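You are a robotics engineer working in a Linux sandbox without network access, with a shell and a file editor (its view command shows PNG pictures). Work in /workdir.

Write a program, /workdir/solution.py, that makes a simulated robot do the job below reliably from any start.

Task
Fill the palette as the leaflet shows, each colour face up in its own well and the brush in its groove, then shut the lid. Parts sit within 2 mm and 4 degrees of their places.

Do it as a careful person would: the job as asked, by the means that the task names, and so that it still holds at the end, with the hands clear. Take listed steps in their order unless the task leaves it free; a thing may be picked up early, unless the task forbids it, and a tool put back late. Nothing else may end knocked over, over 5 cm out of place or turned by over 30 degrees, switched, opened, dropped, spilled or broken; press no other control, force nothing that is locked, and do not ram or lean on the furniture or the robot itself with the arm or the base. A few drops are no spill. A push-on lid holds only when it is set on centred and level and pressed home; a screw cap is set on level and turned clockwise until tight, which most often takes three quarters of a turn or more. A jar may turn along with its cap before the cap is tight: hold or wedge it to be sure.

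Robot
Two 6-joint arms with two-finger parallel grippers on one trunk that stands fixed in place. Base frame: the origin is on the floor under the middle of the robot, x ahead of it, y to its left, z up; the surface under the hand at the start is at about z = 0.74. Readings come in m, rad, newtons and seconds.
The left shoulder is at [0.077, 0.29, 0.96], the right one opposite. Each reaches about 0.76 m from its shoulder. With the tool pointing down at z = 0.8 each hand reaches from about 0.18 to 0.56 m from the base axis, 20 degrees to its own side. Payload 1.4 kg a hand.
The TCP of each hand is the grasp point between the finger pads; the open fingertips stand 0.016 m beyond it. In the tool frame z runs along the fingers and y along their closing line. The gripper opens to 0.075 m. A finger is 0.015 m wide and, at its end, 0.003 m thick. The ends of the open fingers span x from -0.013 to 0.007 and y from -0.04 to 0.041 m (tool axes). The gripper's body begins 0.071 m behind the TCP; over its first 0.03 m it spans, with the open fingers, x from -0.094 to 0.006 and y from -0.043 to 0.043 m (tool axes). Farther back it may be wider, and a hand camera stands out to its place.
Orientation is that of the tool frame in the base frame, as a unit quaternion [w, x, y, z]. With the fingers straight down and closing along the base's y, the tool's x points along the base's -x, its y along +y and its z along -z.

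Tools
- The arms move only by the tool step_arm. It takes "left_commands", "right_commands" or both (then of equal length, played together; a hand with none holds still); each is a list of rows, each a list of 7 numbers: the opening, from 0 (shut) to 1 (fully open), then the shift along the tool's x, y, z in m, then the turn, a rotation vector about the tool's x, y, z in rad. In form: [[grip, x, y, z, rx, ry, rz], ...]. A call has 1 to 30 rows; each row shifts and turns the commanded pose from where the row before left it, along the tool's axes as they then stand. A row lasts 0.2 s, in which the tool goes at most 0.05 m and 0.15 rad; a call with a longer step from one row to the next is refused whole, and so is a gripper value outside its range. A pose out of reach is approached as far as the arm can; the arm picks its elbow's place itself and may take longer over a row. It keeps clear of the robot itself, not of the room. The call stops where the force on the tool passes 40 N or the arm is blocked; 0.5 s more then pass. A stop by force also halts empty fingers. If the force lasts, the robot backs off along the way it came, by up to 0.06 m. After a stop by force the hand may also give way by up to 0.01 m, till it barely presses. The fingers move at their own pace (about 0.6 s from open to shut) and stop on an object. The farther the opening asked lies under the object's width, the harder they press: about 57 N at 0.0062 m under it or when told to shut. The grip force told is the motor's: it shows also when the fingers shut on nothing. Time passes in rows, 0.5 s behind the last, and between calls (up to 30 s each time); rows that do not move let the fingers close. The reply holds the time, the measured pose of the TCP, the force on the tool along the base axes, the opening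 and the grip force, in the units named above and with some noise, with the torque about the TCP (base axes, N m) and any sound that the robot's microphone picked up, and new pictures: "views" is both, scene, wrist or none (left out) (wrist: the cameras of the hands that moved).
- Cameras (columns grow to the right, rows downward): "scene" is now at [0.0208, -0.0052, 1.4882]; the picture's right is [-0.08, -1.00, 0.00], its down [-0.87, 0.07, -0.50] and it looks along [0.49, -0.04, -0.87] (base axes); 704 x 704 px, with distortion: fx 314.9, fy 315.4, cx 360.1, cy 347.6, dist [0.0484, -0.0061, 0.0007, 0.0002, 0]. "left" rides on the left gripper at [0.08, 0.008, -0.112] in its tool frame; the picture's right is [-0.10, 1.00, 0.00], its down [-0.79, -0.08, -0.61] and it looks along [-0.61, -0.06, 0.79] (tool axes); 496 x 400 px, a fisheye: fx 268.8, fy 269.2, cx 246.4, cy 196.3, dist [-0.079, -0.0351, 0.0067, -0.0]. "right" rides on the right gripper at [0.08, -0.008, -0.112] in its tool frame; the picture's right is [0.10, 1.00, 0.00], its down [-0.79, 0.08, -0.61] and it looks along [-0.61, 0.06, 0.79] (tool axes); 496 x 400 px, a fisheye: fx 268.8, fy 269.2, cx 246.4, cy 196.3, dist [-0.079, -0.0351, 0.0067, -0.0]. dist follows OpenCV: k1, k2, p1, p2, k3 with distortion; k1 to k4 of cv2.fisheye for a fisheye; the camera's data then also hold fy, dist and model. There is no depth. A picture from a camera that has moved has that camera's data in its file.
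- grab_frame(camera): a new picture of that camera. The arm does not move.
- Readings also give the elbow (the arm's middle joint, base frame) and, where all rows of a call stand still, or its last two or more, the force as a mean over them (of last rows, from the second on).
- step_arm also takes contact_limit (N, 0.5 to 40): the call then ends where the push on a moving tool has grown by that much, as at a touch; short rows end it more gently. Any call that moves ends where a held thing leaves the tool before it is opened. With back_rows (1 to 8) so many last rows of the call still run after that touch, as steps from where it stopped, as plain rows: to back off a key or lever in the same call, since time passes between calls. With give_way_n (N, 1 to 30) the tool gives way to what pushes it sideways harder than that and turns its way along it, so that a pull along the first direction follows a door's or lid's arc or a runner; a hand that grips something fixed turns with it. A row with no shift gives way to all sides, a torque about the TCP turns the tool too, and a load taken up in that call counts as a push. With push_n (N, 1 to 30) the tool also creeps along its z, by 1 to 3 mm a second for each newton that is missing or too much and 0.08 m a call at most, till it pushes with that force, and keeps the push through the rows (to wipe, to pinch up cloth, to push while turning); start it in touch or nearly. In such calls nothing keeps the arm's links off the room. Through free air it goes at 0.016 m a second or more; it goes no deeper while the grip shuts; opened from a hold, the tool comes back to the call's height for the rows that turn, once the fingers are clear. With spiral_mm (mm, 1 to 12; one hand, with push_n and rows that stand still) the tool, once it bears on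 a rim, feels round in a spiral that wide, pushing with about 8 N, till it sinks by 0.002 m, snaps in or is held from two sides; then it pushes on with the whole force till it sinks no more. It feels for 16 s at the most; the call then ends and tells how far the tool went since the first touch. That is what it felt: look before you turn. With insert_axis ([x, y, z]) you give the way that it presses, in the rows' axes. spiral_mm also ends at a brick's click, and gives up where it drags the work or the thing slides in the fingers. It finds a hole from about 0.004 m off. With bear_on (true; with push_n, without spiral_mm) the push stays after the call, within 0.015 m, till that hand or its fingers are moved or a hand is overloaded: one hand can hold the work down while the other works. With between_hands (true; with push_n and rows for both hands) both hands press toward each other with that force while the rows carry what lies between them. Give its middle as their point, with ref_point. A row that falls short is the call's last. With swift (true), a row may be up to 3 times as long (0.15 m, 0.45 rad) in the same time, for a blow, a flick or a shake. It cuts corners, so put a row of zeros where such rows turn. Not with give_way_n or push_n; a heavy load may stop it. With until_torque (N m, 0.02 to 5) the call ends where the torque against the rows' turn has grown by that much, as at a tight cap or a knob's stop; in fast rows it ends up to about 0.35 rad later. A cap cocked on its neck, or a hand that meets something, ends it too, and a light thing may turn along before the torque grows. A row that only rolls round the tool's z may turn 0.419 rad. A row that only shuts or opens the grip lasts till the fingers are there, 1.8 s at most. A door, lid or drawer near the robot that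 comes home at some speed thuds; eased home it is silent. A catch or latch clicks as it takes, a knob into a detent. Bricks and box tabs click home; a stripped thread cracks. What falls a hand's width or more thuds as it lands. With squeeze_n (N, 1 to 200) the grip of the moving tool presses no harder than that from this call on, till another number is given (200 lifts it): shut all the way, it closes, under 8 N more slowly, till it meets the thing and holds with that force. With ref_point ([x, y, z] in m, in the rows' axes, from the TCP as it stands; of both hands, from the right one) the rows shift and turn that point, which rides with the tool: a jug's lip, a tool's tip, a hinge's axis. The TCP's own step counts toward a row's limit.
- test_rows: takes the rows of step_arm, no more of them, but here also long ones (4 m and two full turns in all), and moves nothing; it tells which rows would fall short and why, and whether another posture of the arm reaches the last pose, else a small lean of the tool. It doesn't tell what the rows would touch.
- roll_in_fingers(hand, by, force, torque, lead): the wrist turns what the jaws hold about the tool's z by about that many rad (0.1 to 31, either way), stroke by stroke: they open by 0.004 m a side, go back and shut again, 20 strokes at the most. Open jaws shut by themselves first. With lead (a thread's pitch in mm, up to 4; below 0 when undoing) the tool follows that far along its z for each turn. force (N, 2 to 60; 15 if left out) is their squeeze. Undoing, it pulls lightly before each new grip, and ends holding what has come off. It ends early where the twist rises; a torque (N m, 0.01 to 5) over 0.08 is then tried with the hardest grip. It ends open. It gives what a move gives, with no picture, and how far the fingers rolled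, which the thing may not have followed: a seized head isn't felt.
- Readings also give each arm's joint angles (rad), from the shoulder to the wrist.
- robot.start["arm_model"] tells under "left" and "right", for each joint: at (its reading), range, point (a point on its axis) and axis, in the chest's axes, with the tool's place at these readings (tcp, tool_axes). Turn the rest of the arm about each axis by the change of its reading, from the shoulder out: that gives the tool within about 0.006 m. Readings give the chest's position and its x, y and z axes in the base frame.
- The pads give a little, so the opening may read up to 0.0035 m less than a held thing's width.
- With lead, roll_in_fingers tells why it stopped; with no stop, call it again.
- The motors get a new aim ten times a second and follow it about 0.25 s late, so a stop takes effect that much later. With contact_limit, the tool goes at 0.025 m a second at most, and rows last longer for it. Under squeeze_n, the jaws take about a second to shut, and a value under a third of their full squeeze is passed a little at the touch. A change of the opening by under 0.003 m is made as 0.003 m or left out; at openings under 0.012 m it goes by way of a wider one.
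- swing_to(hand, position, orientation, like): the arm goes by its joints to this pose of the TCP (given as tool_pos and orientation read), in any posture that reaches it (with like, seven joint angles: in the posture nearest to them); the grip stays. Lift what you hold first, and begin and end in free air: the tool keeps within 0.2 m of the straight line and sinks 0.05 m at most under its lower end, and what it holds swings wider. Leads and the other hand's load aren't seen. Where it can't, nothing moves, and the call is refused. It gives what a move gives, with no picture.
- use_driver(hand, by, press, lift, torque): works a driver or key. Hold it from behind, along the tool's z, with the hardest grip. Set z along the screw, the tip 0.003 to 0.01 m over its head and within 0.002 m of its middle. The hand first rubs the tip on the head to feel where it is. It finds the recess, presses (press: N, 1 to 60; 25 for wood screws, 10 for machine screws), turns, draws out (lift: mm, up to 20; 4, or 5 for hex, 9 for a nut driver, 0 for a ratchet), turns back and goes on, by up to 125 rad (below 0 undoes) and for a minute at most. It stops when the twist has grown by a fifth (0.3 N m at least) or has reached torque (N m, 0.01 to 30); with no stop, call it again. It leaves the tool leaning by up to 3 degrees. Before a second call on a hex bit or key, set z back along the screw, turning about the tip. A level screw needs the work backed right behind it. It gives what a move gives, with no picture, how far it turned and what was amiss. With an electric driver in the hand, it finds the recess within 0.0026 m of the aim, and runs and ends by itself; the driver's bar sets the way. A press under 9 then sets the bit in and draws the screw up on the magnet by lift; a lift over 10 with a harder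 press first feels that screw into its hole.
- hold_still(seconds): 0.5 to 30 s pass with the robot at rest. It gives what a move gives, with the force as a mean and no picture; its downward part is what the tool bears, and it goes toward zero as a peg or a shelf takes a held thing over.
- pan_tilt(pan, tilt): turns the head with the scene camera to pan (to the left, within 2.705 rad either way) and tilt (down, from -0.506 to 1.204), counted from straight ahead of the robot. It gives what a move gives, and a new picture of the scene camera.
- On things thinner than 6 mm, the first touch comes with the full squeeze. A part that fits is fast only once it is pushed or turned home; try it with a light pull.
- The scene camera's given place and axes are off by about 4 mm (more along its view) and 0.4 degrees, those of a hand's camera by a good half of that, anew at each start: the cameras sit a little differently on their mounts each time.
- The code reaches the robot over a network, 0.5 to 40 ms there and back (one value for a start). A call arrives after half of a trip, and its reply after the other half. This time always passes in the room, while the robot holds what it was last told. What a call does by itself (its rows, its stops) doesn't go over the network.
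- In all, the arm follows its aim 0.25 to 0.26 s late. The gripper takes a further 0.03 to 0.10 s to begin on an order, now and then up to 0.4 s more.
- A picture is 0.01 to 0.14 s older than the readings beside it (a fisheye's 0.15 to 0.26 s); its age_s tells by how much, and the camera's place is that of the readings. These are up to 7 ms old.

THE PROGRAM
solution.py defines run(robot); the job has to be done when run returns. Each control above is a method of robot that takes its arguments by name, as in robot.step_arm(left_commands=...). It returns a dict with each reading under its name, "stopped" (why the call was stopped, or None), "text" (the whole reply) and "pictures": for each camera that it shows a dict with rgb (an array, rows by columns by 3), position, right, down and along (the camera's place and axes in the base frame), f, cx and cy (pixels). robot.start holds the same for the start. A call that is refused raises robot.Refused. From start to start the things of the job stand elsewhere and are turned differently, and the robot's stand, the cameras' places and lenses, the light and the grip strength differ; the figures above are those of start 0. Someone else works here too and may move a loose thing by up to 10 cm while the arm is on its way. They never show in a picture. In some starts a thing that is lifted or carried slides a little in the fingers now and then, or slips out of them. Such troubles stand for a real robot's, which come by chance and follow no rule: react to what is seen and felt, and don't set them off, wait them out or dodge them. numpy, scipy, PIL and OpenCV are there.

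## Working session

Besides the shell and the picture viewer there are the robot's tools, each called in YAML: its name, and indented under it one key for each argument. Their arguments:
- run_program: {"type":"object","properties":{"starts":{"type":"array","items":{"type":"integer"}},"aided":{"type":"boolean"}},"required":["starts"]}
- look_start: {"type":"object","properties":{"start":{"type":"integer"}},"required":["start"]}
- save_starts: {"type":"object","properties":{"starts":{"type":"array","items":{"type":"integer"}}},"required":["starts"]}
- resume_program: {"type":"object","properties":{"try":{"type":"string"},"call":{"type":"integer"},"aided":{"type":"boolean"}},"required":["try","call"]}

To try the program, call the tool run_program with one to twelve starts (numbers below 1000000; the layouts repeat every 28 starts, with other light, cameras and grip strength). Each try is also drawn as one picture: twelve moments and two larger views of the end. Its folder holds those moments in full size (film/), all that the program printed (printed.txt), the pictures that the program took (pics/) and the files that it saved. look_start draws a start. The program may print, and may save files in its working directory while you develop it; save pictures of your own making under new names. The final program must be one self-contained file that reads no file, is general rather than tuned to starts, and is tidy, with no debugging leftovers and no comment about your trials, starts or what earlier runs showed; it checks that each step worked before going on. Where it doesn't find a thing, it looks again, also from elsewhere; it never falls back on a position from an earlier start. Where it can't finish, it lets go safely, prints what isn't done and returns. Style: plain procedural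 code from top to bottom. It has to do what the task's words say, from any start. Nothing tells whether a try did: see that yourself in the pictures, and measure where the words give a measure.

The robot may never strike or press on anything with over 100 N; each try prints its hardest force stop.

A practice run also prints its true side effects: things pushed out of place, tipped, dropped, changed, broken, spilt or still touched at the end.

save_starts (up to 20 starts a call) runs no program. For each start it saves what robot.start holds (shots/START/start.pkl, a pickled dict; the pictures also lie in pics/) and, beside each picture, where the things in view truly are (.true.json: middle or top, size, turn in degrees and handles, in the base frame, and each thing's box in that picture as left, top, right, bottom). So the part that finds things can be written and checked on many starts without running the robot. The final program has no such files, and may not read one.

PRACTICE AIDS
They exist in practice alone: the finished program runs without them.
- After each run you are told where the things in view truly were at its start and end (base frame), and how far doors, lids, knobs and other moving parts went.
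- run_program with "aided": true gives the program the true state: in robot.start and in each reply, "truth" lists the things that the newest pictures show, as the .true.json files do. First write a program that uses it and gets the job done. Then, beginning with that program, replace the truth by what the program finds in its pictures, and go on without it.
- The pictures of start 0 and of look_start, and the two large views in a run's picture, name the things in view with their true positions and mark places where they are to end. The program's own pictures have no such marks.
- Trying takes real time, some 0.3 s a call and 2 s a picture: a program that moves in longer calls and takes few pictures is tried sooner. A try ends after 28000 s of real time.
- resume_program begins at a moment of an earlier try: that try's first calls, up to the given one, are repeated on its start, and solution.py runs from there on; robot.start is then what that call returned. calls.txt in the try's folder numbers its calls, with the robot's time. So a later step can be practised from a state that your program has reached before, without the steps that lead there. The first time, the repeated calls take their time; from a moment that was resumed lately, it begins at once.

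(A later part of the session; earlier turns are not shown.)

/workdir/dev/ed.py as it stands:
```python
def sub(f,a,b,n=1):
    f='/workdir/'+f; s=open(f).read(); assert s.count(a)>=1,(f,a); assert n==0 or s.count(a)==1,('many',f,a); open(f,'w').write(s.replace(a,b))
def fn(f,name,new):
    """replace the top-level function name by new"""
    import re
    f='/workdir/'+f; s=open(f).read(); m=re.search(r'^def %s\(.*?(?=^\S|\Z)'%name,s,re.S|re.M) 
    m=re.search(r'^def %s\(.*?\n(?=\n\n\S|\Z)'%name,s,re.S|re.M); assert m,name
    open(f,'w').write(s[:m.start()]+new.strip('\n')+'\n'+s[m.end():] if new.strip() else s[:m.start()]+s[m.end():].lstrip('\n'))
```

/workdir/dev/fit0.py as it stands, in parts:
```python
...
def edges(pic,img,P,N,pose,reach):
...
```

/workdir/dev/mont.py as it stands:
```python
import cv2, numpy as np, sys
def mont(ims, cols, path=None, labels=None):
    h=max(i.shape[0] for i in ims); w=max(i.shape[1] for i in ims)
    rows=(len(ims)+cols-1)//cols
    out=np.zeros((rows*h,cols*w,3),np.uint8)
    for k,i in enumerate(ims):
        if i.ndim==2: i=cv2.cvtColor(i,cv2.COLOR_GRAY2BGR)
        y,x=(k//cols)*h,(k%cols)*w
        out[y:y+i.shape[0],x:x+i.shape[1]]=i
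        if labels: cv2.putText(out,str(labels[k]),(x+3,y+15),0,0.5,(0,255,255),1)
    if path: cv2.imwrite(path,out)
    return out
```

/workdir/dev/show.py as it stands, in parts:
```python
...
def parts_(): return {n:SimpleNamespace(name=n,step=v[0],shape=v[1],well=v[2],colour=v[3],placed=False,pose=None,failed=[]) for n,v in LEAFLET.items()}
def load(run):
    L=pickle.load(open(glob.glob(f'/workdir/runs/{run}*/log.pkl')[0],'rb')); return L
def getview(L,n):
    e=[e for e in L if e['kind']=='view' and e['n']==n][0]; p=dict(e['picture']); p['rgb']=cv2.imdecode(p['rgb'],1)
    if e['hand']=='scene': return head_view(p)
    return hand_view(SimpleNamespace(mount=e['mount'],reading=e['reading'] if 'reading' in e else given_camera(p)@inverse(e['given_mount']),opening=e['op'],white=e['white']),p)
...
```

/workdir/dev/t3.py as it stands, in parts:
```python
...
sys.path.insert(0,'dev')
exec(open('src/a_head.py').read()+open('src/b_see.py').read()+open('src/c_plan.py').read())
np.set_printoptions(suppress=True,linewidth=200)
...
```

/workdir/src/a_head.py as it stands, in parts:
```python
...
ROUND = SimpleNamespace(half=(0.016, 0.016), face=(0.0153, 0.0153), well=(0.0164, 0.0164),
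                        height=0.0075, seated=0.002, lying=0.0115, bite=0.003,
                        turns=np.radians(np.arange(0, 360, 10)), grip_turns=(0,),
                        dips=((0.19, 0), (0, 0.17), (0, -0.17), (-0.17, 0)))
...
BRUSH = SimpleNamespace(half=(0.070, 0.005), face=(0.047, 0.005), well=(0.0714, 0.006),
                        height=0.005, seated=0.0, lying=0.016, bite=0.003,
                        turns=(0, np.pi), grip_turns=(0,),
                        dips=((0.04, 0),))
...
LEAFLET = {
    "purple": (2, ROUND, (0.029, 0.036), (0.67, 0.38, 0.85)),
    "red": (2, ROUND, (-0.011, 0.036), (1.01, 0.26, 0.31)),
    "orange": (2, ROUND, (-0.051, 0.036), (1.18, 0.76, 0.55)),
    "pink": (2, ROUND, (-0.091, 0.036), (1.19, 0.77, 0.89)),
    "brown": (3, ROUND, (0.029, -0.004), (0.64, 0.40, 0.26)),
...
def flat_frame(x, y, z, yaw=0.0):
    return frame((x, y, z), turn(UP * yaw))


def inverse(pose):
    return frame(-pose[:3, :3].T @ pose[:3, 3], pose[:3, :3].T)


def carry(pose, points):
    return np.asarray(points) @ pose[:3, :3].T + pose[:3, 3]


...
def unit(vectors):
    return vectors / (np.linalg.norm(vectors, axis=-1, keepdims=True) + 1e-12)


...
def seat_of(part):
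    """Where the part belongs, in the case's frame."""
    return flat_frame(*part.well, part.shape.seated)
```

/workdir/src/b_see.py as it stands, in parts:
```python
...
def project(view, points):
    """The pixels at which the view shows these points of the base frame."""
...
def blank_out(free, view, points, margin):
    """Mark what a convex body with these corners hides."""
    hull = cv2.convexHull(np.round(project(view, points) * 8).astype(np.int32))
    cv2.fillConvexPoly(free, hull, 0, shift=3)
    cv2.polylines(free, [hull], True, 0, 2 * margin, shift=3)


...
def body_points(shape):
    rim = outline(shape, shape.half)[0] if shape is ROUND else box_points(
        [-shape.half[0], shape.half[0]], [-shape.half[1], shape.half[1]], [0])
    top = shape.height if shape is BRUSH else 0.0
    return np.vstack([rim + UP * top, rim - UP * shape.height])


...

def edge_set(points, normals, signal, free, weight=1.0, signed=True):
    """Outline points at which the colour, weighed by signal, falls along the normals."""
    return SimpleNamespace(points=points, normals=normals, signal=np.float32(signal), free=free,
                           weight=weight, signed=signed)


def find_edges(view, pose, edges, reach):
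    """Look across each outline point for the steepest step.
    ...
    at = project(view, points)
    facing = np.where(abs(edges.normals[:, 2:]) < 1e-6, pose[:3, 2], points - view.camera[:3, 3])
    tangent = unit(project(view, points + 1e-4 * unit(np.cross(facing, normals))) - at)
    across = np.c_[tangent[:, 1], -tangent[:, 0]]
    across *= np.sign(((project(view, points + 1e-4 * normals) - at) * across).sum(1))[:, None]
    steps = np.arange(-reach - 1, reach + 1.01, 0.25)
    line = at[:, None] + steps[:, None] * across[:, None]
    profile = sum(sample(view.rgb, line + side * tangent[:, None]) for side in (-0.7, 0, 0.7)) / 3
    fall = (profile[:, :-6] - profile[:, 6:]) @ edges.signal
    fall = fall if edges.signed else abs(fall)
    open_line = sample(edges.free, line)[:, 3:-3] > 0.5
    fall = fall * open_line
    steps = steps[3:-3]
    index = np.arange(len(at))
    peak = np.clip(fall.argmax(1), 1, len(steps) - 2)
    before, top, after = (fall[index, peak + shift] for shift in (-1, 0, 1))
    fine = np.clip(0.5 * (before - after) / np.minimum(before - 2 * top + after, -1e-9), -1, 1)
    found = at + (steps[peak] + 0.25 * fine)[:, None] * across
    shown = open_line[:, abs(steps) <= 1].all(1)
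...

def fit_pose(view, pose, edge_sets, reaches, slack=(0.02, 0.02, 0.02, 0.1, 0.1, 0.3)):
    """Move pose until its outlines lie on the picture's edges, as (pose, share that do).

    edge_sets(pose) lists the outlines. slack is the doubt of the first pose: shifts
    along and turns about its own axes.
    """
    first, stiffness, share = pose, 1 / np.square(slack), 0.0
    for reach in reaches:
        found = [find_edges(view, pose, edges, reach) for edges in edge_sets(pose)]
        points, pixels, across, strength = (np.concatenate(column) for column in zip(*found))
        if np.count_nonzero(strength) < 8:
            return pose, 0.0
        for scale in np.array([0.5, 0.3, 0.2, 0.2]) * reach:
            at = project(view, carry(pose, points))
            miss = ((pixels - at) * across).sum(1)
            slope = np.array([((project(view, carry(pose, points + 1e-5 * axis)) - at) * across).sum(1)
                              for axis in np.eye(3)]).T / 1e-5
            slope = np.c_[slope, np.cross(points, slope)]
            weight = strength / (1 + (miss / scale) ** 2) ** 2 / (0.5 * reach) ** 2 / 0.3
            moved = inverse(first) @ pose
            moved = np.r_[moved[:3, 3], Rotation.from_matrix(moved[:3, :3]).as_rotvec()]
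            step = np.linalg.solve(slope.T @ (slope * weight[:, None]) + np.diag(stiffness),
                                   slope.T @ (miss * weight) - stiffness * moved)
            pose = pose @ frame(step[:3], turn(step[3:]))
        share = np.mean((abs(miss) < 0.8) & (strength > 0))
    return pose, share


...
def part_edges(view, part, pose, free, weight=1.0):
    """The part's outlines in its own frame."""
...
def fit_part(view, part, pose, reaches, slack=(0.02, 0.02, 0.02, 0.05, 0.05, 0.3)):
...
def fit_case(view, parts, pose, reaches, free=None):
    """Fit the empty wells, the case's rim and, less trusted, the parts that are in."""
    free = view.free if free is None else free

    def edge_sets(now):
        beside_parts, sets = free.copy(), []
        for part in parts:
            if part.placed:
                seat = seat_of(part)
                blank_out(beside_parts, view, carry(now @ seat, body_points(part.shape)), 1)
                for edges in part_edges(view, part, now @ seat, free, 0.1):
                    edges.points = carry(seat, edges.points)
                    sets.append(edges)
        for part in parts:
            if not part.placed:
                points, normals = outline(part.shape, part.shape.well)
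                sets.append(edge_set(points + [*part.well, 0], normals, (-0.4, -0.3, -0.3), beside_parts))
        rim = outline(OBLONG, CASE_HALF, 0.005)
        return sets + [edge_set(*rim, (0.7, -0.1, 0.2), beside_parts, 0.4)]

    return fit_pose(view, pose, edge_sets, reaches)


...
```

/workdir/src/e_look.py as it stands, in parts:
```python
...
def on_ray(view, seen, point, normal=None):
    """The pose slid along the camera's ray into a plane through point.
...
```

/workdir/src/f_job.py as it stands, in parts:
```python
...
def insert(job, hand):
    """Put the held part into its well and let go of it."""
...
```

```bash
cd /workdir && cat > dev/t9.py <<'EOF'
import sys; sys.path.insert(0,'dev')
from show import *
# residuals of seated pans' face edges against the case fit, as radius error / height error
for run in sys.argv[1:]:
  L=load(run); rows=[]
  cases=[e for e in L if e['kind']=='case' and len(e['placed'])>=2]
  for e in cases[::6]:
    v=getview(L,e['n']); P=parts_()
    for name in e['placed']:
        p=P[name]
        if p.shape is BRUSH: continue
        seat=e['pose']@seat_of(p)
        ed=part_edges(v,p,seat,v.free)[0]
        pts,pix,ac,st=find_edges(v,seat,ed,3)
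        if (st>0.5).sum()<0.8*len(ed.points): continue
        at=project(v,carry(seat,pts)); miss=((pix-at)*ac).sum(1)
        nrm=unit(pts) if p.shape is ROUND else None
        if nrm is None: continue
        J=np.array([((project(v,carry(seat,pts+1e-5*d))-at)*ac).sum(1) for d in (np.eye(3)[0],np.eye(3)[1],nrm)]).T/1e-5
        x=np.linalg.lstsq(J*st[:,None],miss*st,rcond=None)[0]
        eye=carry(inverse(seat),v.camera[:3,3]); d=eye[:2]/eye[2]
        rows.append((name,x*1000,d,np.linalg.norm(eye),np.std(miss-J@x),np.mean(abs(miss)<0.8),np.mean(abs(miss)<1.5)))
  for name in LEAFLET:
    r=[x for x in rows if x[0]==name]
    if len(r)<2: continue
    X=np.array([x[1] for x in r]); D=np.array([x[2] for x in r])
    A=np.vstack([np.c_[np.ones(len(r)),0*D[:,0],-D[:,0]],np.c_[0*D[:,0],np.ones(len(r)),-D[:,1]]]); s=np.linalg.lstsq(A,np.r_[X[:,0],X[:,1]],rcond=None)[0]
    print(run,'%-7s n%2d'%(name,len(r)),'xyz',s.round(2),'dr %.2f'%X[:,2].mean(),'px rms %.2f in.8 %.2f in1.5 %.2f'%tuple(np.mean([x[4:] for x in r],0)))
EOF
python dev/t9.py 019_start25 019_start29 019_start44 019_start51
```

```text
019_start25 purple  n12 xyz [0.52 0.47 0.94] dr -0.20 px rms 0.26 in.8 0.27 in1.5 0.76
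019_start25 red     n 4 xyz [0.41 0.53 0.77] dr -0.09 px rms 0.15 in.8 0.43 in1.5 0.89
019_start25 orange  n10 xyz [0.57 0.45 0.59] dr -0.06 px rms 0.27 in.8 0.31 in1.5 0.85
019_start25 pink    n11 xyz [-0.1  -0.76  0.6 ] dr 0.07 px rms 0.15 in.8 0.88 in1.5 1.00
019_start29 purple  n13 xyz [ 0.43 -0.09  0.41] dr -0.36 px rms 0.21 in.8 0.66 in1.5 0.94
019_start29 red     n 9 xyz [0.11 0.55 0.33] dr -0.29 px rms 0.15 in.8 0.72 in1.5 0.90
019_start29 orange  n 6 xyz [0.37 0.09 0.08] dr -0.11 px rms 0.16 in.8 0.87 in1.5 0.99
019_start29 pink    n 6 xyz [-0.35 -0.21  0.06] dr -0.03 px rms 0.20 in.8 0.73 in1.5 0.91
019_start29 brown   n 5 xyz [ 0.42 -0.35  0.8 ] dr -0.18 px rms 0.14 in.8 0.67 in1.5 0.90
019_start29 blue    n 3 xyz [0.33 0.36 0.16] dr -0.10 px rms 0.29 in.8 0.86 in1.5 0.98
019_start29 teal    n 2 xyz [-0.69  0.01  0.03] dr -0.49 px rms 0.18 in.8 0.69 in1.5 0.96
019_start44 purple  n11 xyz [ 0.07 -0.3  -0.16] dr -0.09 px rms 0.24 in.8 0.86 in1.5 0.99
019_start44 red     n 6 xyz [-0.38  0.02 -0.01] dr -0.19 px rms 0.20 in.8 0.84 in1.5 1.00
019_start44 orange  n 7 xyz [ 0.37  0.2  -0.23] dr -0.06 px rms 0.18 in.8 0.92 in1.5 1.00
019_start44 pink    n 2 xyz [-0.9  -0.69  0.14] dr -0.08 px rms 0.22 in.8 0.28 in1.5 0.76
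019_start44 brown   n 7 xyz [-0.27 -0.46  0.67] dr -0.14 px rms 0.18 in.8 0.52 in1.5 0.98
019_start44 blue    n 2 xyz [0.07 0.04 0.01] dr 0.02 px rms 0.23 in.8 1.00 in1.5 1.00
019_start44 teal    n 2 xyz [-2.92 -3.89 10.08] dr -0.09 px rms 0.21 in.8 0.73 in1.5 1.00
019_start51 purple  n16 xyz [-0.32  0.29  0.65] dr -0.09 px rms 0.23 in.8 0.59 in1.5 0.91
019_start51 red     n 8 xyz [ 0.13 -0.44  0.26] dr -0.12 px rms 0.12 in.8 0.93 in1.5 0.97
019_start51 orange  n 6 xyz [0.46 0.01 0.09] dr -0.05 px rms 0.13 in.8 0.94 in1.5 1.00
019_start51 pink    n 7 xyz [-0.67  0.08  0.12] dr -0.01 px rms 0.16 in.8 0.82 in1.5 0.96
019_start51 brown   n15 xyz [ 0.66 -0.09  1.12] dr -0.20 px rms 0.16 in.8 0.50 in1.5 0.80
019_start51 blue    n 6 xyz [0.39 0.23 0.06] dr -0.01 px rms 0.27 in.8 0.83 in1.5 0.99
019_start51 teal    n 3 xyz [-0.85  0.28  0.01] dr -0.16 px rms 0.15 in.8 0.61 in1.5 0.99
019_start51 green   n 2 xyz [-1.32  0.52 -0.46] dr -0.07 px rms 0.19 in.8 0.93 in1.5 1.00
```

```bash
cd /workdir && python dev/show.py 019_start51 "[130,178,212,216,226,248]" 2 "(165,150)" && cp view/a.png view/b.png
```

```text
(no output)
```

View /workdir/view/b.png

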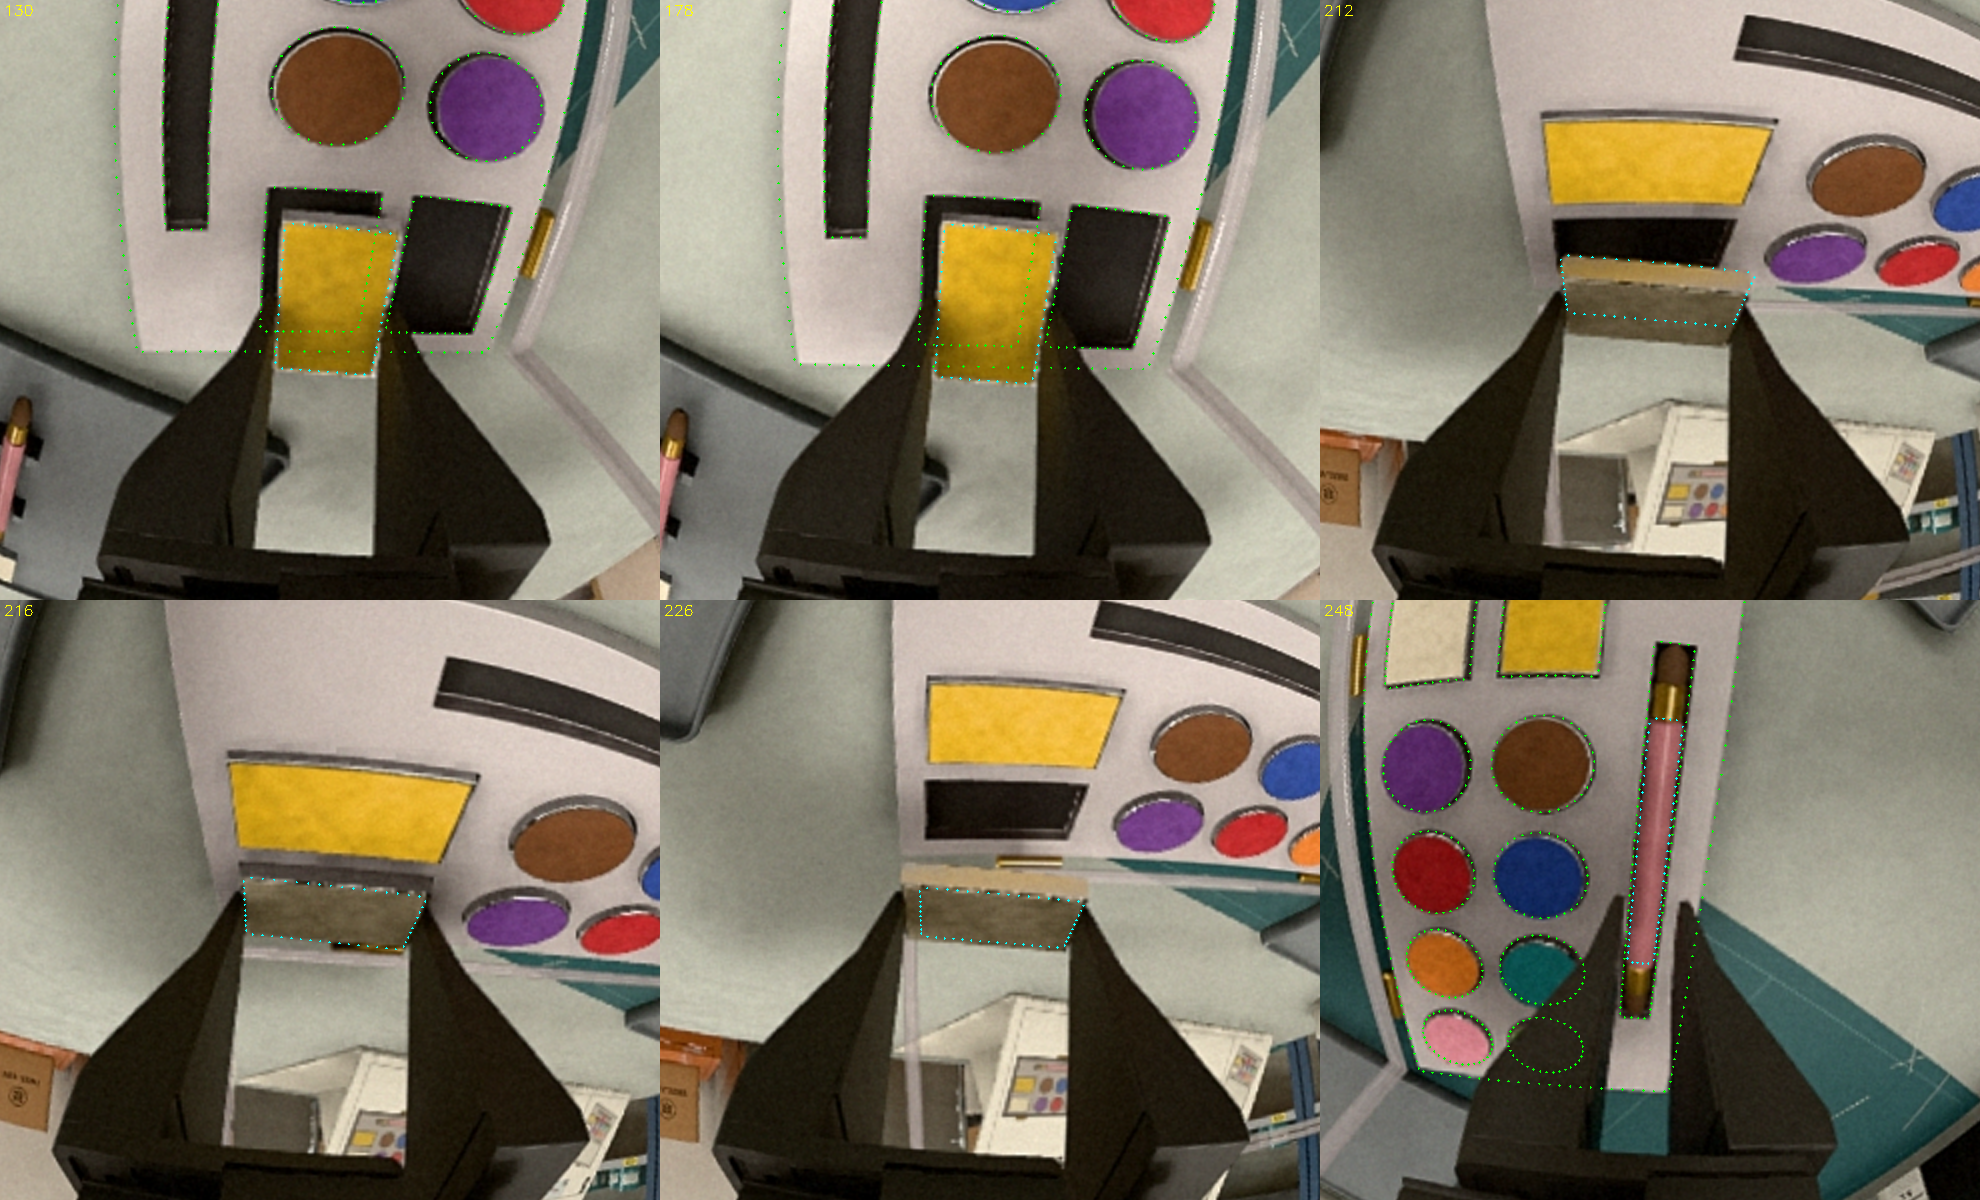

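```bash
cd /workdir && python - <<'EOF'
import sys; sys.path.insert(0,'dev')
from ed import *
sub('src/b_see.py','''def edge_set(points, normals, signal, free, weight=1.0, signed=True):
    """Outline points at which the colour, weighed by signal, falls along the normals."""
    return SimpleNamespace(points=points, normals=normals, signal=np.float32(signal), free=free,
                           weight=weight, signed=signed)
''','''def edge_set(points, normals, signal, free, weight=1.0):
    """Outline points at which the colour, weighed by signal, falls along the normals.

    Without a signal, any change of colour counts.
    """
    return SimpleNamespace(points=points, normals=normals, signal=signal, free=free, weight=weight)
''')
sub('src/b_see.py','''    fall = (profile[:, :-6] - profile[:, 6:]) @ edges.signal
    fall = fall if edges.signed else abs(fall)
''','''    if edges.signal is None:
        fall = np.linalg.norm(np.sqrt(profile[:, :-6]) - np.sqrt(profile[:, 6:]), axis=2)
    else:
        fall = (profile[:, :-6] - profile[:, 6:]) @ edges.signal
''')
sub('src/b_see.py','''def fit_pose(view, pose, edge_sets, reaches, slack=(0.02, 0.02, 0.02, 0.1, 0.1, 0.3)):
    """Move pose until its outlines lie on the picture's edges, as (pose, share that do).
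''','''def fit_pose(view, pose, edge_sets, reaches, slack, near=0.8):
    """Move pose until its outlines lie on the picture's edges, as (pose, share that are near).
''')
sub('src/b_see.py','(abs(miss) < 0.8)','(abs(miss) < near)')
sub('src/b_see.py','return fit_pose(view, pose, edge_sets, reaches)','return fit_pose(view, pose, edge_sets, reaches, (0.02, 0.02, 0.02, 0.1, 0.1, 0.3), near=1.5)')
EOF
cat > dev/t10.py <<'EOF'
import sys; sys.path.insert(0,'dev')
import show
from show import *
orig=show.colour_signal
for run in sys.argv[1:]:
  L=load(run); P=parts_(); p=P['cream']; prev=None
  es=[e for e in L if e['kind']=='part' and e['name']=='cream']
  for e in es:
    v=getview(L,e['n']); held=abs(v.opening-.0285)<.003 or abs(v.opening-.0465)<.003
    if not held: prev=None; guess=e['pose']
    else:
        if prev is None: prev=inverse(v.tool)@e['pose']
        guess=v.tool@prev
    out=[]
    for mode in (0,1):
        show.colour_signal=orig if mode==0 else (lambda part:None)
        for r in ((5,3,1.5,1.5),(12,8,5,3,1.5,1.5)):
            q,s=fit_part(v,p,guess,r); q=on_ray(v,q,guess[:3,3]); d=inverse(guess)@q
            out.append('%.2f %4.1f %4.1f'%(s,np.linalg.norm(d[:3,3])*1000,np.degrees(Rotation.from_matrix(d[:3,:3]).magnitude())))
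    print(run[-7:],e['n'],'H' if held else ' ',' | '.join(out))
EOF
python dev/t10.py 019_start51 019_start29 | awk 'NR<75'
```

```text
start51 206   0.92  0.0  0.2 | 0.92  0.0  0.2 | 0.90  0.4  2.2 | 0.90  0.4  2.2
start51 207   0.92  0.0  0.1 | 0.92  0.0  0.1 | 0.99  0.1  0.5 | 0.99  0.1  0.5
start51 208   0.96  0.0  0.2 | 0.96  0.0  0.1 | 0.88  0.3  1.1 | 0.90  0.3  1.1
start51 209   0.91  0.0  0.1 | 0.91  0.0  0.1 | 0.92  0.3  0.7 | 0.92  0.3  0.7
start51 210 H 0.94  0.0  0.0 | 0.94  0.0  0.1 | 0.94  0.2  0.7 | 0.94  0.2  0.7
start51 211 H 0.80  0.3  6.1 | 0.53  4.4  3.0 | 0.82  0.3  1.4 | 0.82  0.3  1.4
start51 212 H 0.42  1.1  1.8 | 0.49  4.6  1.2 | 0.88  0.2  1.1 | 0.60  5.3  1.7
start51 213 H 0.53  1.2  1.6 | 0.51  4.5  2.9 | 0.91  0.1  1.9 | 0.91  0.2  1.9
start51 214 H 0.54  0.1  5.8 | 0.53  4.7  0.2 | 0.83  1.0  0.9 | 0.64  5.4  1.9
start51 215 H 0.67  0.3  5.6 | 0.50  4.6  1.6 | 0.89  0.3  2.5 | 0.68  5.1  1.8
start51 216 H 0.47  0.2  1.2 | 0.49  0.9  4.2 | 0.76  0.2  0.9 | 0.52  0.4  7.3
start51 217 H 0.54  1.7  1.7 | 0.42  4.4  0.9 | 0.89  0.2  2.1 | 0.89  0.2  2.1
start51 220   0.89  0.2  0.9 | 0.91  0.2  0.9 | 0.93  0.3  1.7 | 0.94  0.3  1.7
start51 221   0.99  0.0  0.1 | 0.99  0.0  0.0 | 0.98  0.0  0.5 | 0.98  0.0  0.4
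start51 222   0.88  0.0  0.0 | 0.88  0.0  0.0 | 0.84  0.2  0.7 | 0.84  0.2  0.7
start51 223   0.88  0.0  0.1 | 0.88  0.0  0.0 | 0.79  0.3  1.5 | 0.80  0.3  1.3
start51 224   0.96  0.0  0.0 | 0.95  0.0  0.1 | 0.93  0.3  1.4 | 0.93  0.3  1.4
start51 225 H 0.81  0.0  0.1 | 0.83  0.0  0.1 | 0.84  0.3  1.3 | 0.84  0.3  1.2
start51 226 H 0.47  2.1  1.7 | 0.48  4.7  0.6 | 0.81  0.4  0.7 | 0.79  0.4  0.9
start51 229   1.00  0.0  0.2 | 1.00  0.0  0.3 | 0.98  0.0  0.7 | 0.98  0.0  0.7
start51 230   0.96  0.0  0.1 | 0.96  0.0  0.1 | 0.90  0.0  0.2 | 0.90  0.0  0.2
start51 231   0.91  0.0  0.1 | 0.91  0.0  0.1 | 0.90  0.1  0.9 | 0.91  0.1  0.9
start51 232   0.95  0.0  0.1 | 0.94  0.0  0.0 | 0.93  0.1  0.7 | 0.93  0.1  0.7
start51 233 H 1.00  0.0  0.1 | 1.00  0.0  0.1 | 0.98  0.1  0.7 | 0.98  0.1  0.6
start51 234 H 0.68  0.2  2.7 | 0.68  0.2  2.5 | 0.97  0.3  2.7 | 0.97  0.3  2.7
start51 235 H 0.97  0.3  1.1 | 0.98  0.3  1.3 | 0.92  1.1  3.5 | 0.94  1.1  3.5
start51 236 H 0.95  0.3  1.3 | 0.94  0.3  1.3 | 0.90  0.5  2.3 | 0.92  0.6  2.4
start51 237 H 0.95  0.1  1.3 | 0.95  0.1  1.3 | 0.85  0.1  1.5 | 0.85  0.1  1.6
start51 238   1.00  0.0  0.0 | 1.00  0.0  0.0 | 1.00  0.1  0.8 | 1.00  0.1  0.9
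start29 160   0.99  0.0  0.6 | 0.99  0.0  0.6 | 1.00  0.0  1.7 | 1.00  0.0  1.7
start29 161   0.93  0.0  0.2 | 0.94  0.0  0.1 | 0.94  0.0  0.8 | 0.94  0.0  0.7
start29 162   0.97  0.0  0.1 | 0.95  0.0  0.1 | 0.96  0.0  1.1 | 0.96  0.1  1.1
start29 163   0.95  0.0  0.1 | 0.94  0.0  0.1 | 0.95  0.1  0.9 | 0.93  0.1  0.9
start29 164 H 1.00  0.0  0.2 | 1.00  0.0  0.4 | 0.95  0.1  1.4 | 0.95  0.1  1.4
start29 165 H 0.80  0.6  1.3 | 0.80  0.6  1.0 | 0.89  1.2  3.6 | 0.89  1.2  3.7
start29 167 H 0.81  0.7  1.4 | 0.81  0.7  1.4 | 0.84  1.3  4.0 | 0.84  1.3  3.9
start29 169 H 0.81  0.9  1.5 | 0.79  0.9  1.6 | 0.71  1.3  3.2 | 0.69  1.2  2.6
start29 171 H 0.76  0.9  1.7 | 0.75  0.9  1.7 | 0.66  1.1  2.9 | 0.66  1.1  2.7
start29 175   1.00  0.0  0.6 | 1.00  0.0  0.5 | 1.00  0.0  0.4 | 1.00  0.0  0.4
start29 176   1.00  0.0  0.0 | 1.00  0.0  0.1 | 1.00  0.1  0.3 | 1.00  0.1  0.2
start29 177   1.00  0.0  0.1 | 1.00  0.0  0.1 | 0.99  0.0  0.2 | 0.99  0.0  0.1
start29 178   0.97  0.0  0.0 | 0.98  0.0  0.0 | 0.94  0.0  0.1 | 0.93  0.0  0.2
start29 179 H 0.97  0.0  0.1 | 0.97  0.0  0.3 | 0.92  0.1  0.3 | 0.93  0.1  0.7
start29 180 H 0.80  0.9  0.9 | 0.80  0.9  1.0 | 0.87  0.5  4.2 | 0.69  1.8  1.2
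start29 182 H 0.95  0.1  1.7 | 0.95  0.1  1.6 | 0.86  0.2  1.4 | 0.60  1.3  0.7
start29 184 H 0.80  1.0  2.4 | 0.80  0.9  2.4 | 0.92  0.6  3.4 | 0.73  1.7  2.6
start29 186 H 0.97  0.0  2.1 | 0.97  0.0  1.9 | 0.81  0.8  1.9 | 0.73  1.2  2.0
start29 190   1.00  0.0  0.4 | 1.00  0.0  0.4 | 1.00  0.0  0.3 | 1.00  0.0  0.3
start29 191   1.00  0.0  0.3 | 1.00  0.0  0.3 | 1.00  0.0  0.4 | 1.00  0.0  0.5
start29 192   0.99  0.0  0.1 | 0.99  0.0  0.1 | 1.00  0.0  0.5 | 1.00  0.0  0.6
start29 193   0.97  0.0  0.0 | 0.97  0.0  0.2 | 0.97  0.0  0.5 | 0.96  0.0  0.4
start29 194 H 1.00  0.0  0.2 | 1.00  0.0  0.2 | 0.98  0.1  0.4 | 0.98  0.1  0.3
start29 195 H 0.65  0.7  0.7 | 0.65  0.7  0.6 | 0.70  1.0  1.2 | 0.70  1.0  1.3
start29 197 H 0.95  0.3  2.0 | 0.97  0.3  2.1 | 0.79  1.1  2.1 | 0.79  1.1  2.1
start29 199 H 0.68  0.8  0.8 | 0.55  1.2  1.1 | 0.73  1.0  0.8 | 0.72  1.0  1.0
start29 201 H 0.95  0.2  2.0 | 0.95  0.2  2.3 | 0.73  0.6  3.0 | 0.67  1.0  2.7
start29 204   0.99  0.0  0.1 | 0.99  0.0  0.1 | 1.00  0.1  1.0 | 1.00  0.1  1.1
start29 205   0.94  0.0  0.1 | 0.94  0.0  0.0 | 0.92  0.1  0.7 | 0.92  0.1  0.7
start29 206   0.91  0.0  0.1 | 0.91  0.0  0.1 | 0.88  0.0  0.9 | 0.88  0.0  0.9
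start29 207   0.94  0.0  0.0 | 0.94  0.0  0.0 | 0.86  0.1  0.9 | 0.88  0.1  0.8
start29 208   0.97  0.0  0.1 | 0.98  0.0  0.1 | 0.93  0.1  0.9 | 0.93  0.1  0.9
start29 209 H 0.97  0.1  0.7 | 0.97  0.0  0.5 | 0.96  0.1  1.4 | 0.96  0.1  1.2
start29 210 H 0.63  0.3  1.3 | 0.22  3.8 11.0 | 0.91  0.6  4.1 | 0.91  0.6  4.1
start29 211 H 0.54  0.1  1.0 | 0.53  4.8  1.3 | 0.72  0.5  0.7 | 0.43  4.9  0.8
start29 212 H 0.65  0.2  0.8 | 0.58  4.7  0.4 | 0.57  0.6  4.8 | 0.48  4.7  1.2
start29 213 H 0.92  0.3  0.4 | 0.92  0.3  0.5 | 0.79  0.2  1.5 | 0.81  0.2  1.4
start29 214   0.99  0.0  0.0 | 0.99  0.0  0.0 | 0.95  0.1  0.8 | 0.95  0.1  0.8
```

```bash
cd /workdir && cat > dev/t11.py <<'EOF'
import sys; sys.path.insert(0,'dev')
from show import *
rng=np.random.default_rng(0)
for run in sys.argv[1:]:
  L=load(run); good=[];bad=[];pitch=[]
  cases=[e for e in L if e['kind']=='case']
  for e in cases[::5]:
    v=getview(L,e['n']); P=parts_()
    for n in e['placed']: P[n].placed=True
    free=v.free.copy()
    for q in L:
        if q['kind']=='part' and q['n']==e['n'] and q['name'] not in e['placed']: blank_out(free,v,carry(q['pose'],body_points(P[q['name']].shape)),2)
    good.append(fit_case(v,P.values(),e['pose'],(3,1.5,1.5),free)[1])
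    for k in range(2):
        d=[(.04*rng.choice([-1,1]),0),(0,.04*rng.choice([-1,1])),rng.normal(0,.015,2)][rng.integers(3)]
        q,s=fit_case(v,P.values(),e['pose']@flat_frame(*d,0),(10,6,3,2,1.5,1.5),free)
        if np.linalg.norm(q[:3,3]-e['pose'][:3,3])>.003: bad.append(s)
  print(run,'good',np.percentile(good,[0,5,25,50]).round(2),'bad',np.percentile(bad,[50,75,95,100]).round(2),len(good),len(bad))
EOF
python dev/t11.py 019_start25 019_start29 019_start44 019_start51
```

```text
019_start25 good [0.8  0.8  0.82 0.87] bad [0.41 0.62 0.67 0.69] 19 36
019_start29 good [0.82 0.82 0.86 0.91] bad [0.51 0.61 0.68 0.76] 22 39
019_start44 good [0.78 0.87 0.92 0.94] bad [0.51 0.58 0.68 0.77] 21 41
019_start51 good [0.79 0.8  0.83 0.91] bad [0.43 0.51 0.63 0.79] 29 56
```

```bash
cd /workdir && cat > dev/ins.py <<'EOF'
import sys,re,glob
for f in sorted(sum([glob.glob(f'/workdir/runs/{r}*/dev.txt') for r in sys.argv[2:]],[])):
    L=open(f).read().split('\n'); name=''
    for i,l in enumerate(L):
        if ' == ' in l: name=' '.join(l.split()[2:4]+l.split()[7:8])
        if ' down [' in l:
            t=re.search(r'TRUTH \[(.*?)\]',l); z=float(t.group(1).split()[2]) if t else 0; lat=max(abs(float(x)) for x in t.group(1).split()[:2]) if t else 0
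            bad=(z>=4 or lat>3) and 'brush' not in name
            if sys.argv[1]=='all' or (sys.argv[1]=='bad')==bad:
                h=[x for x in L[:i] if ' hover' in x][-1]
                print(f.split('/')[-2][4:],name,'BAD' if bad else 'ok',re.sub(r' range.*room \d+','',h[:130])); print('   ',L[i-1].split(None,1)[1]); print('   ',re.sub(r' range.*room \d+','',l))
EOF
python dev/ins.py bad 019; python dev/ins.py ok 019_start44 | head -21
```

```text
start25 red right 30 BAD #49 hover (0, 0.17) [-0.60 2.50 4.65 | 9.1 0.2 -0.1] tip 5.5 F 0.4 [8, 3, 4]
    (-0.3 2.6 1.0|0 0 1) (0.9 1.4 1.9|-1 -1 -0) (2.9 -0.8 3.3|-3 -2 -2) (3.0 -1.2 3.3|-3 -5 -3) (4.1 -6.3 3.9|-4 -3 -3) P(4.0 -6.3 3.7|-4 -3 -5) L(4.6 -8.2 1.0|-4 -1 -5) (4.6 -8.2 1.0|-4 -1 -5)
    #50 down [4.27 -9.14 1.46 | -0.5 -0.4 -0.5] tip 4.6 F 1.5 TRUTH [9. 6. 4.] tilt 1
start25 pink left 5 BAD #75 hover (0, 0.17) [0.34 2.89 3.55 | 10.0 0.1 0.6] tip 4.1 F -0.1 [1, 4, 2]
    (0.0 1.9 1.1|-1 2 0) (-0.5 -0.3 -1.0|-1 1 2) (-0.3 -1.6 0.3|-1 -1 2) (-0.5 -3.7 0.7|-0 -2 2) (-1.4 -8.1 0.6|0 -0 1) P(-1.1 -8.4 -0.4|0 0 -4) L(-0.8 -6.8 -0.8|-0 -1 -7) (-0.8 -6.8 -0.8|-0 -1 -7)
    #76 down [-0.94 -6.76 -1.83 | 0.2 0.6 0.5] tip 1.2 F 0.8 TRUTH [-7. -2.  4.] tilt 1
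start25 brown right 20 BAD #98 hover (0, 0.17) [-1.09 2.84 4.16 | 10.2 0.5 0.3] tip 6.1 F 1.2 [8, 3, 3]
    (-0.5 3.1 1.6|-1 -1 -1) (-0.6 1.0 -0.9|-1 -2 2) (1.2 -1.9 1.7|-3 -2 -0) (1.1 -2.3 1.3|-3 -5 -1) (1.3 -3.4 2.2|-3 -6 -3) P(1.2 -3.4 1.8|-3 -6 -5) L(1.2 -3.7 -0.5|-3 -6 -5) (1.2 -3.7 -0.5|-3 -6 -5)
    #99 down [1.03 -2.09 -0.08 | 0.7 0.3 0.4] tip 4.5 F 0.7 TRUTH [ 3. -1.  4.] tilt 1
start29 pink left 5 BAD #53 hover (0, 0.17) [0.25 3.50 6.13 | 11.7 -0.1 -0.2] tip 8.0 F -0.1 [6, 4, 3]
    (-0.9 3.0 1.6|-1 -0 -1) (-0.5 -0.5 -1.4|-1 0 2) (-0.6 -0.6 -1.2|-1 -3 3) (0.1 -1.3 -0.7|-2 -5 3) (0.4 -4.2 0.7|-2 -5 2) P(0.2 -4.8 -0.0|-2 -4 -5) L(-2.1 -4.5 -0.9|1 -4 -7) (-2.1 -4.5 -0.9|1 -4 -7)
    #54 down [-4.62 -3.87 -1.49 | -0.4 1.3 0.6] tip 3.0 F 2.3 TRUTH [-7.  2.  4.] tilt 0
start29 pink left 5 BAD #57 hover (0, 0.17) [-0.38 3.13 5.47 | 10.5 -0.4 -0.1] tip 8.0 F 0.4 [2, 5, 4]
    (0.5 3.6 1.1|-0 0 -1) (0.4 1.0 -1.1|-0 -0 2) (-0.6 -0.6 -1.7|1 -2 3) (0.0 -1.6 -1.1|0 -4 4) (0.5 -2.9 0.9|-0 -5 2) P(0.5 -3.8 0.5|0 -4 -5) L(1.3 -3.8 0.1|-1 -4 -8) (1.3 -3.8 0.1|-1 -4 -8)
    #58 down [-1.15 -2.47 -1.23 | -2.1 -0.5 0.4] tip 3.2 F 0.9 TRUTH [-2. -2.  4.] tilt 2
start29 pink left 5 BAD #68 hover (0.19, 0) [2.41 0.27 5.57 | 0.4 -10.8 0.1] tip 6.5 F -0.5 [4, 9, 3]
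    (3.1 0.4 0.9|1 0 -2) (0.8 0.2 0.2|0 0 -1) (-1.0 -0.3 -0.7|-1 1 0) (-3.3 1.1 0.1|-2 -1 -0) (-3.6 1.0 -0.0|-4 -0 -0) P(-3.6 0.9 -1.1|-4 -0 -5) L(-4.6 3.6 -0.5|-3 -3 -9) (-4.6 3.6 -0.5|-3 -3 -9)
    #69 down [-4.30 4.02 -0.38 | -0.3 1.5 -0.3] tip 0.4 F 3.2 TRUTH [-1.  5.  4.] tilt 2
start29 pink left 5 BAD #72 hover (0, 0.17) [-0.98 3.19 6.09 | 10.1 0.4 0.2] tip 4.4 F 1.3 [5, 4, 3]
    (0.5 3.4 1.1|-0 -0 -1) (-0.6 3.1 -0.5|1 -3 0) (-1.9 1.7 0.1|2 -4 1) (-2.7 0.1 1.3|3 -5 -1) (-1.9 -0.6 1.5|2 -8 -2) P(-0.9 -0.4 1.0|1 -8 -4) L(-1.2 -3.8 -0.7|1 -4 -6) (-1.2 -3.8 -0.7|1 -4 -6)
    #73 down [-3.43 -3.19 -1.48 | -1.1 1.8 0.4] tip -0.3 F 1.2 TRUTH [-6. -0.  4.] tilt 2
start29 pink left 5 BAD #76 hover (0, 0.17) [-0.00 3.06 5.02 | 9.6 0.2 0.1] tip 3.5 F 0.3 [2, 4, 5]
    (-0.2 2.3 1.3|-1 -0 -2) (-0.4 2.9 0.3|-0 -4 -1) (-2.3 1.5 -0.8|1 -5 0) (-2.1 0.5 0.7|1 -7 -1) (-1.7 -1.3 1.4|1 -8 -2) P(-1.8 -1.3 1.1|1 -8 -6) L(-1.8 -3.6 -0.4|1 -6 -8) (-1.8 -3.6 -0.4|1 -6 -8)
    #77 down [-3.86 -2.73 -1.56 | -0.3 0.6 0.4] tip -0.4 F 1.5 TRUTH [-6.  1.  4.] tilt 1
start29 teal left 0 BAD #125 hover (0.19, 0) [1.71 0.21 5.34 | -1.9 -10.3 -0.1] tip 9.1 F -0.2 [4, 2, 3]
    (2.8 -0.4 0.8|1 1 4) (1.9 1.3 3.4|-1 -1 2) (-0.8 -2.5 -0.6|-1 3 4) (-3.7 -0.9 0.3|-1 1 3) (-5.9 -1.1 0.3|-2 2 3) P(-6.2 -0.6 -0.1|-2 1 -5) L(-7.0 2.7 -0.1|-1 -2 -8) (-7.0 2.7 -0.1|-1 -2 -8)
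    #126 down [-7.08 2.68 -0.63 | -1.1 2.7 0.1] tip 3.6 F 2.8 TRUTH [-7.  5.  5.] tilt 5
start29 yellow right 0 BAD #152 hover (0.08, 0.11) [2.21 3.56 5.65 | 6.4 -5.0 -0.1] tip 8.7 F 0.0 [4, 2, 1]
    (3.1 2.0 1.5|1 1 0) (2.3 0.2 2.1|-1 0 -1) (0.6 -4.2 2.4|-1 2 -2) (-2.9 -5.3 1.4|-1 1 -1) (-3.8 -9.3 1.5|-2 2 -3) P(-4.5 -9.9 1.1|-1 3 -5) L(-4.2 -10.1 -1.2|-2 3 -5) (-4.2 -10.1 -1.2|-2 3 -5)
    #153 down [-2.19 -9.50 -1.48 | -0.5 -0.2 0.4] tip 3.0 F 2.2 TRUTH [4. 8. 4.] tilt 1
start44 purple left 5 BAD #17 hover (-0.17, 0) [-3.99 0.02 5.57 | -1.1 8.7 0.1] tip 8.8 F 0.1 [2, 5, 1]
    (-3.6 -0.0 1.5|1 1 0) (-0.1 1.6 2.5|1 -0 -1) (3.5 2.6 2.0|-0 -1 -2) (4.2 2.1 2.5|2 -1 -3) (9.5 2.9 2.8|0 -2 -3) P(9.2 2.6 2.3|0 -2 -4) L(8.5 4.5 0.9|1 -3 -6) (8.5 4.5 0.9|1 -3 -6)
    #18 down [7.40 2.72 0.79 | -0.8 0.8 -0.7] tip 4.3 F 1.8 TRUTH [ 4. -8.  5.] tilt 3
start44 purple left 5 BAD #22 hover (-0.17, 0) [-2.64 0.49 4.75 | 0.7 9.3 -0.2] tip 7.7 F -0.1 [4, 2, 3]
    (-2.4 1.2 0.0|-1 -1 -1) (1.2 1.5 1.0|-1 -2 -1) (2.8 3.0 1.4|0 -3 -2) (3.9 2.3 1.2|2 -2 -2) (7.6 1.3 1.8|1 -1 -3) P(7.7 1.4 1.5|1 -2 -5) L(5.7 4.3 0.4|3 -4 -6) (5.7 4.3 0.4|3 -4 -6)
    #23 down [3.88 3.23 0.48 | 1.6 0.2 -0.3] tip 4.2 F 2.1 TRUTH [ 4. -5.  4.] tilt 2
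start44 red left 5 BAD #37 hover (-0.17, 0) [-3.10 1.13 6.61 | 0.3 10.5 0.2] tip 8.7 F 0.7 [4, 4, 2]
    (-3.6 0.5 1.1|1 -0 -1) (-0.1 2.9 1.2|1 -3 -1) (2.7 3.2 1.6|1 -3 -2) (3.7 2.0 1.7|3 -2 -2) (7.6 1.5 1.8|2 -2 -3) P(7.8 1.5 1.6|2 -2 -5) L(7.2 3.7 0.6|2 -4 -7) (7.2 3.7 0.6|2 -4 -7)
    #38 down [5.96 1.82 -0.46 | 0.1 -0.3 -0.9] tip 2.1 F 1.9 TRUTH [ 3. -6.  4.] tilt 2
start51 brown right 0 BAD #81 hover (0.19, 0) [2.09 0.49 5.91 | 1.0 -10.8 -0.0] tip 9.5 F 0.0 [2, 3, 2]
    (2.4 0.1 1.5|0 -1 4) (1.0 -0.2 1.6|-1 -1 4) (-2.5 -1.6 3.2|-1 0 1) (-3.2 -0.1 1.6|-3 -1 1) (-9.2 -1.4 2.5|-0 0 -1) P(-8.7 -2.4 2.1|-0 1 -5) L(-8.5 -3.2 1.3|-1 2 -7) (-8.5 -3.2 1.3|-1 2 -7)
    #82 down [-10.30 -3.23 -0.03 | 0.3 -0.8 -0.1] tip 4.1 F 1.8 TRUTH [10.  2.  4.] tilt 1
start44 purple left 5 ok #26 hover (-0.17, 0) [-2.60 -0.34 4.26 | 1.2 10.4 -0.3] tip 7.2 F -1.2 [6, 3, 4]
    (-2.8 -0.2 0.0|-1 1 -2) (-1.7 -0.4 -0.5|1 1 -1) (1.7 0.8 1.3|1 -0 -2) (3.1 -0.1 0.9|2 0 -2) (3.5 -0.2 0.9|5 0 -3) P(3.2 -0.1 0.5|5 0 -6) L(2.3 0.4 -3.2|5 -0 -5) (2.1 0.4 -3.6|6 -0 -6)
    #27 down [1.01 -0.45 -3.23 | -1.0 0.0 -0.4] tip 0.8 F 1.9 TRUTH [-0. -2.  1.] tilt 2
start44 red left 5 ok #42 hover (-0.17, 0) [-2.64 0.38 3.75 | 0.9 9.3 -0.4] tip 5.8 F -1.6 [4, 2, 3]
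    (-1.8 -1.0 1.1|-1 0 -2) (-1.4 1.9 1.3|2 -3 -3) (2.2 1.6 -0.1|1 -2 -2) (4.3 0.4 0.3|2 -1 -2) (4.7 0.4 0.4|4 -1 -3) P(5.0 0.5 0.1|4 -2 -6) L(2.9 2.4 -1.7|6 -3 -7) (2.9 2.4 -1.7|6 -3 -7)
    #43 down [1.38 0.49 -1.58 | 1.4 0.5 -0.3] tip 1.1 F 2.5 TRUTH [ 1. -2.  3.] tilt 1
start44 orange right 5 ok #54 hover (0, 0.17) [-0.61 3.39 6.44 | 9.9 0.5 -0.2] tip 7.7 F 0.0 [4, 5, 3]
    (-0.9 2.8 0.5|2 -0 -2) (-0.9 1.5 -0.4|2 -2 -1) (-0.2 1.0 0.2|1 -4 -1) (0.2 0.3 0.1|1 -6 -1) (1.4 -0.4 0.7|-0 -9 -2) P(1.7 -0.4 -0.2|-1 -9 -6) L(0.3 -3.3 -4.7|0 -6 -4) (0.5 -2.4 -4.8|0 -7 -6)
    #55 down [0.46 -0.41 -2.94 | 0.3 -0.0 -0.0] tip 0.9 F 1.8 TRUTH [ 1. -3.  1.] tilt 1
start44 pink left 5 ok #65 hover (0, 0.17) [-0.06 4.22 5.98 | 10.1 1.6 0.2] tip 8.2 F -0.1 [10, 3, 3]
    (0.2 3.5 1.0|2 -1 2) (-0.4 -0.1 1.2|2 -0 2) (-0.2 -1.9 1.1|2 -2 1) (0.5 -4.1 0.8|1 -2 1) (1.1 -4.6 1.4|1 -5 -1) P(1.1 -4.5 -0.7|0 -5 -5) L(0.2 -2.4 -4.9|1 -7 -4) (0.5 -2.8 -5.2|1 -6 -5)
    #66 down [1.20 -1.51 -6.18 | 1.1 0.4 -0.1] tip -1.4 F 1.5 TRUTH [-1. -2. -1.] tilt 2
start44 brown left 5 ok #77 hover (0.19, 0) [2.81 0.99 6.37 | 0.3 -12.3 0.0] tip 9.0 F -0.3 [4, 4, 3]
    (4.9 -0.9 1.6|-1 1 -2) (0.4 1.9 -1.8|0 -2 1) (-0.5 0.9 -2.1|-2 -1 3) (-2.1 0.0 -0.2|-3 0 2) (-2.3 -0.4 0.1|-6 0 2) P(-2.3 -0.4 -2.6|-6 0 -4) L(-2.1 0.6 -6.0|-6 -0 -4) (-1.2 0.3 -5.8|-7 -0 -6)
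    #78 down [0.18 -0.76 -2.28 | 0.4 -0.3 0.2] tip 0.8 F 1.7 TRUTH [-1. -2.  3.] tilt 1
start44 blue right 10 ok #89 hover (0.19, 0) [3.30 -0.39 5.72 | -0.2 -10.5 -0.1] tip 9.7 F 0.5 [2, 4, 2]
    (3.1 -0.8 0.4|1 -1 -1) (2.8 0.3 0.2|-2 -2 -1) (1.7 1.1 0.3|-4 -2 -0) (-1.9 1.1 -0.4|-3 -2 0) (-3.3 1.2 -0.5|-5 -2 0) P(-3.6 1.5 -2.2|-5 -3 -4) L(-1.9 -0.6 -4.6|-6 -1 -5) (-1.9 -0.6 -4.6|-6 -1 -5)
    #90 down [-0.57 0.51 -4.13 | -1.2 0.8 -0.1] tip -0.1 F 0.4 TRUTH [ 0. -0.  0.] tilt 1
start44 teal left 5 ok #102 hover (0.19, 0) [1.97 -0.04 4.60 | 1.9 -11.0 0.4] tip 9.1 F 0.7 [2, 1, 4]
    (2.3 -0.3 0.8|2 -0 2) (-1.2 0.5 -0.4|2 -1 3) (-1.1 0.3 -0.2|-1 -1 3) (-2.3 0.1 0.8|-3 -1 2) (-2.5 -0.2 0.8|-6 -1 2) P(-2.3 -0.6 -2.8|-6 -0 -4) L(-3.5 1.1 -7.2|-5 -2 -2) (-2.4 0.6 -7.4|-6 -1 -4)
    #103 down [-0.36 -0.09 -4.13 | -0.8 -0.4 0.5] tip -0.0 F 2.3 TRUTH [-0. -1.  1.] tilt 1
```

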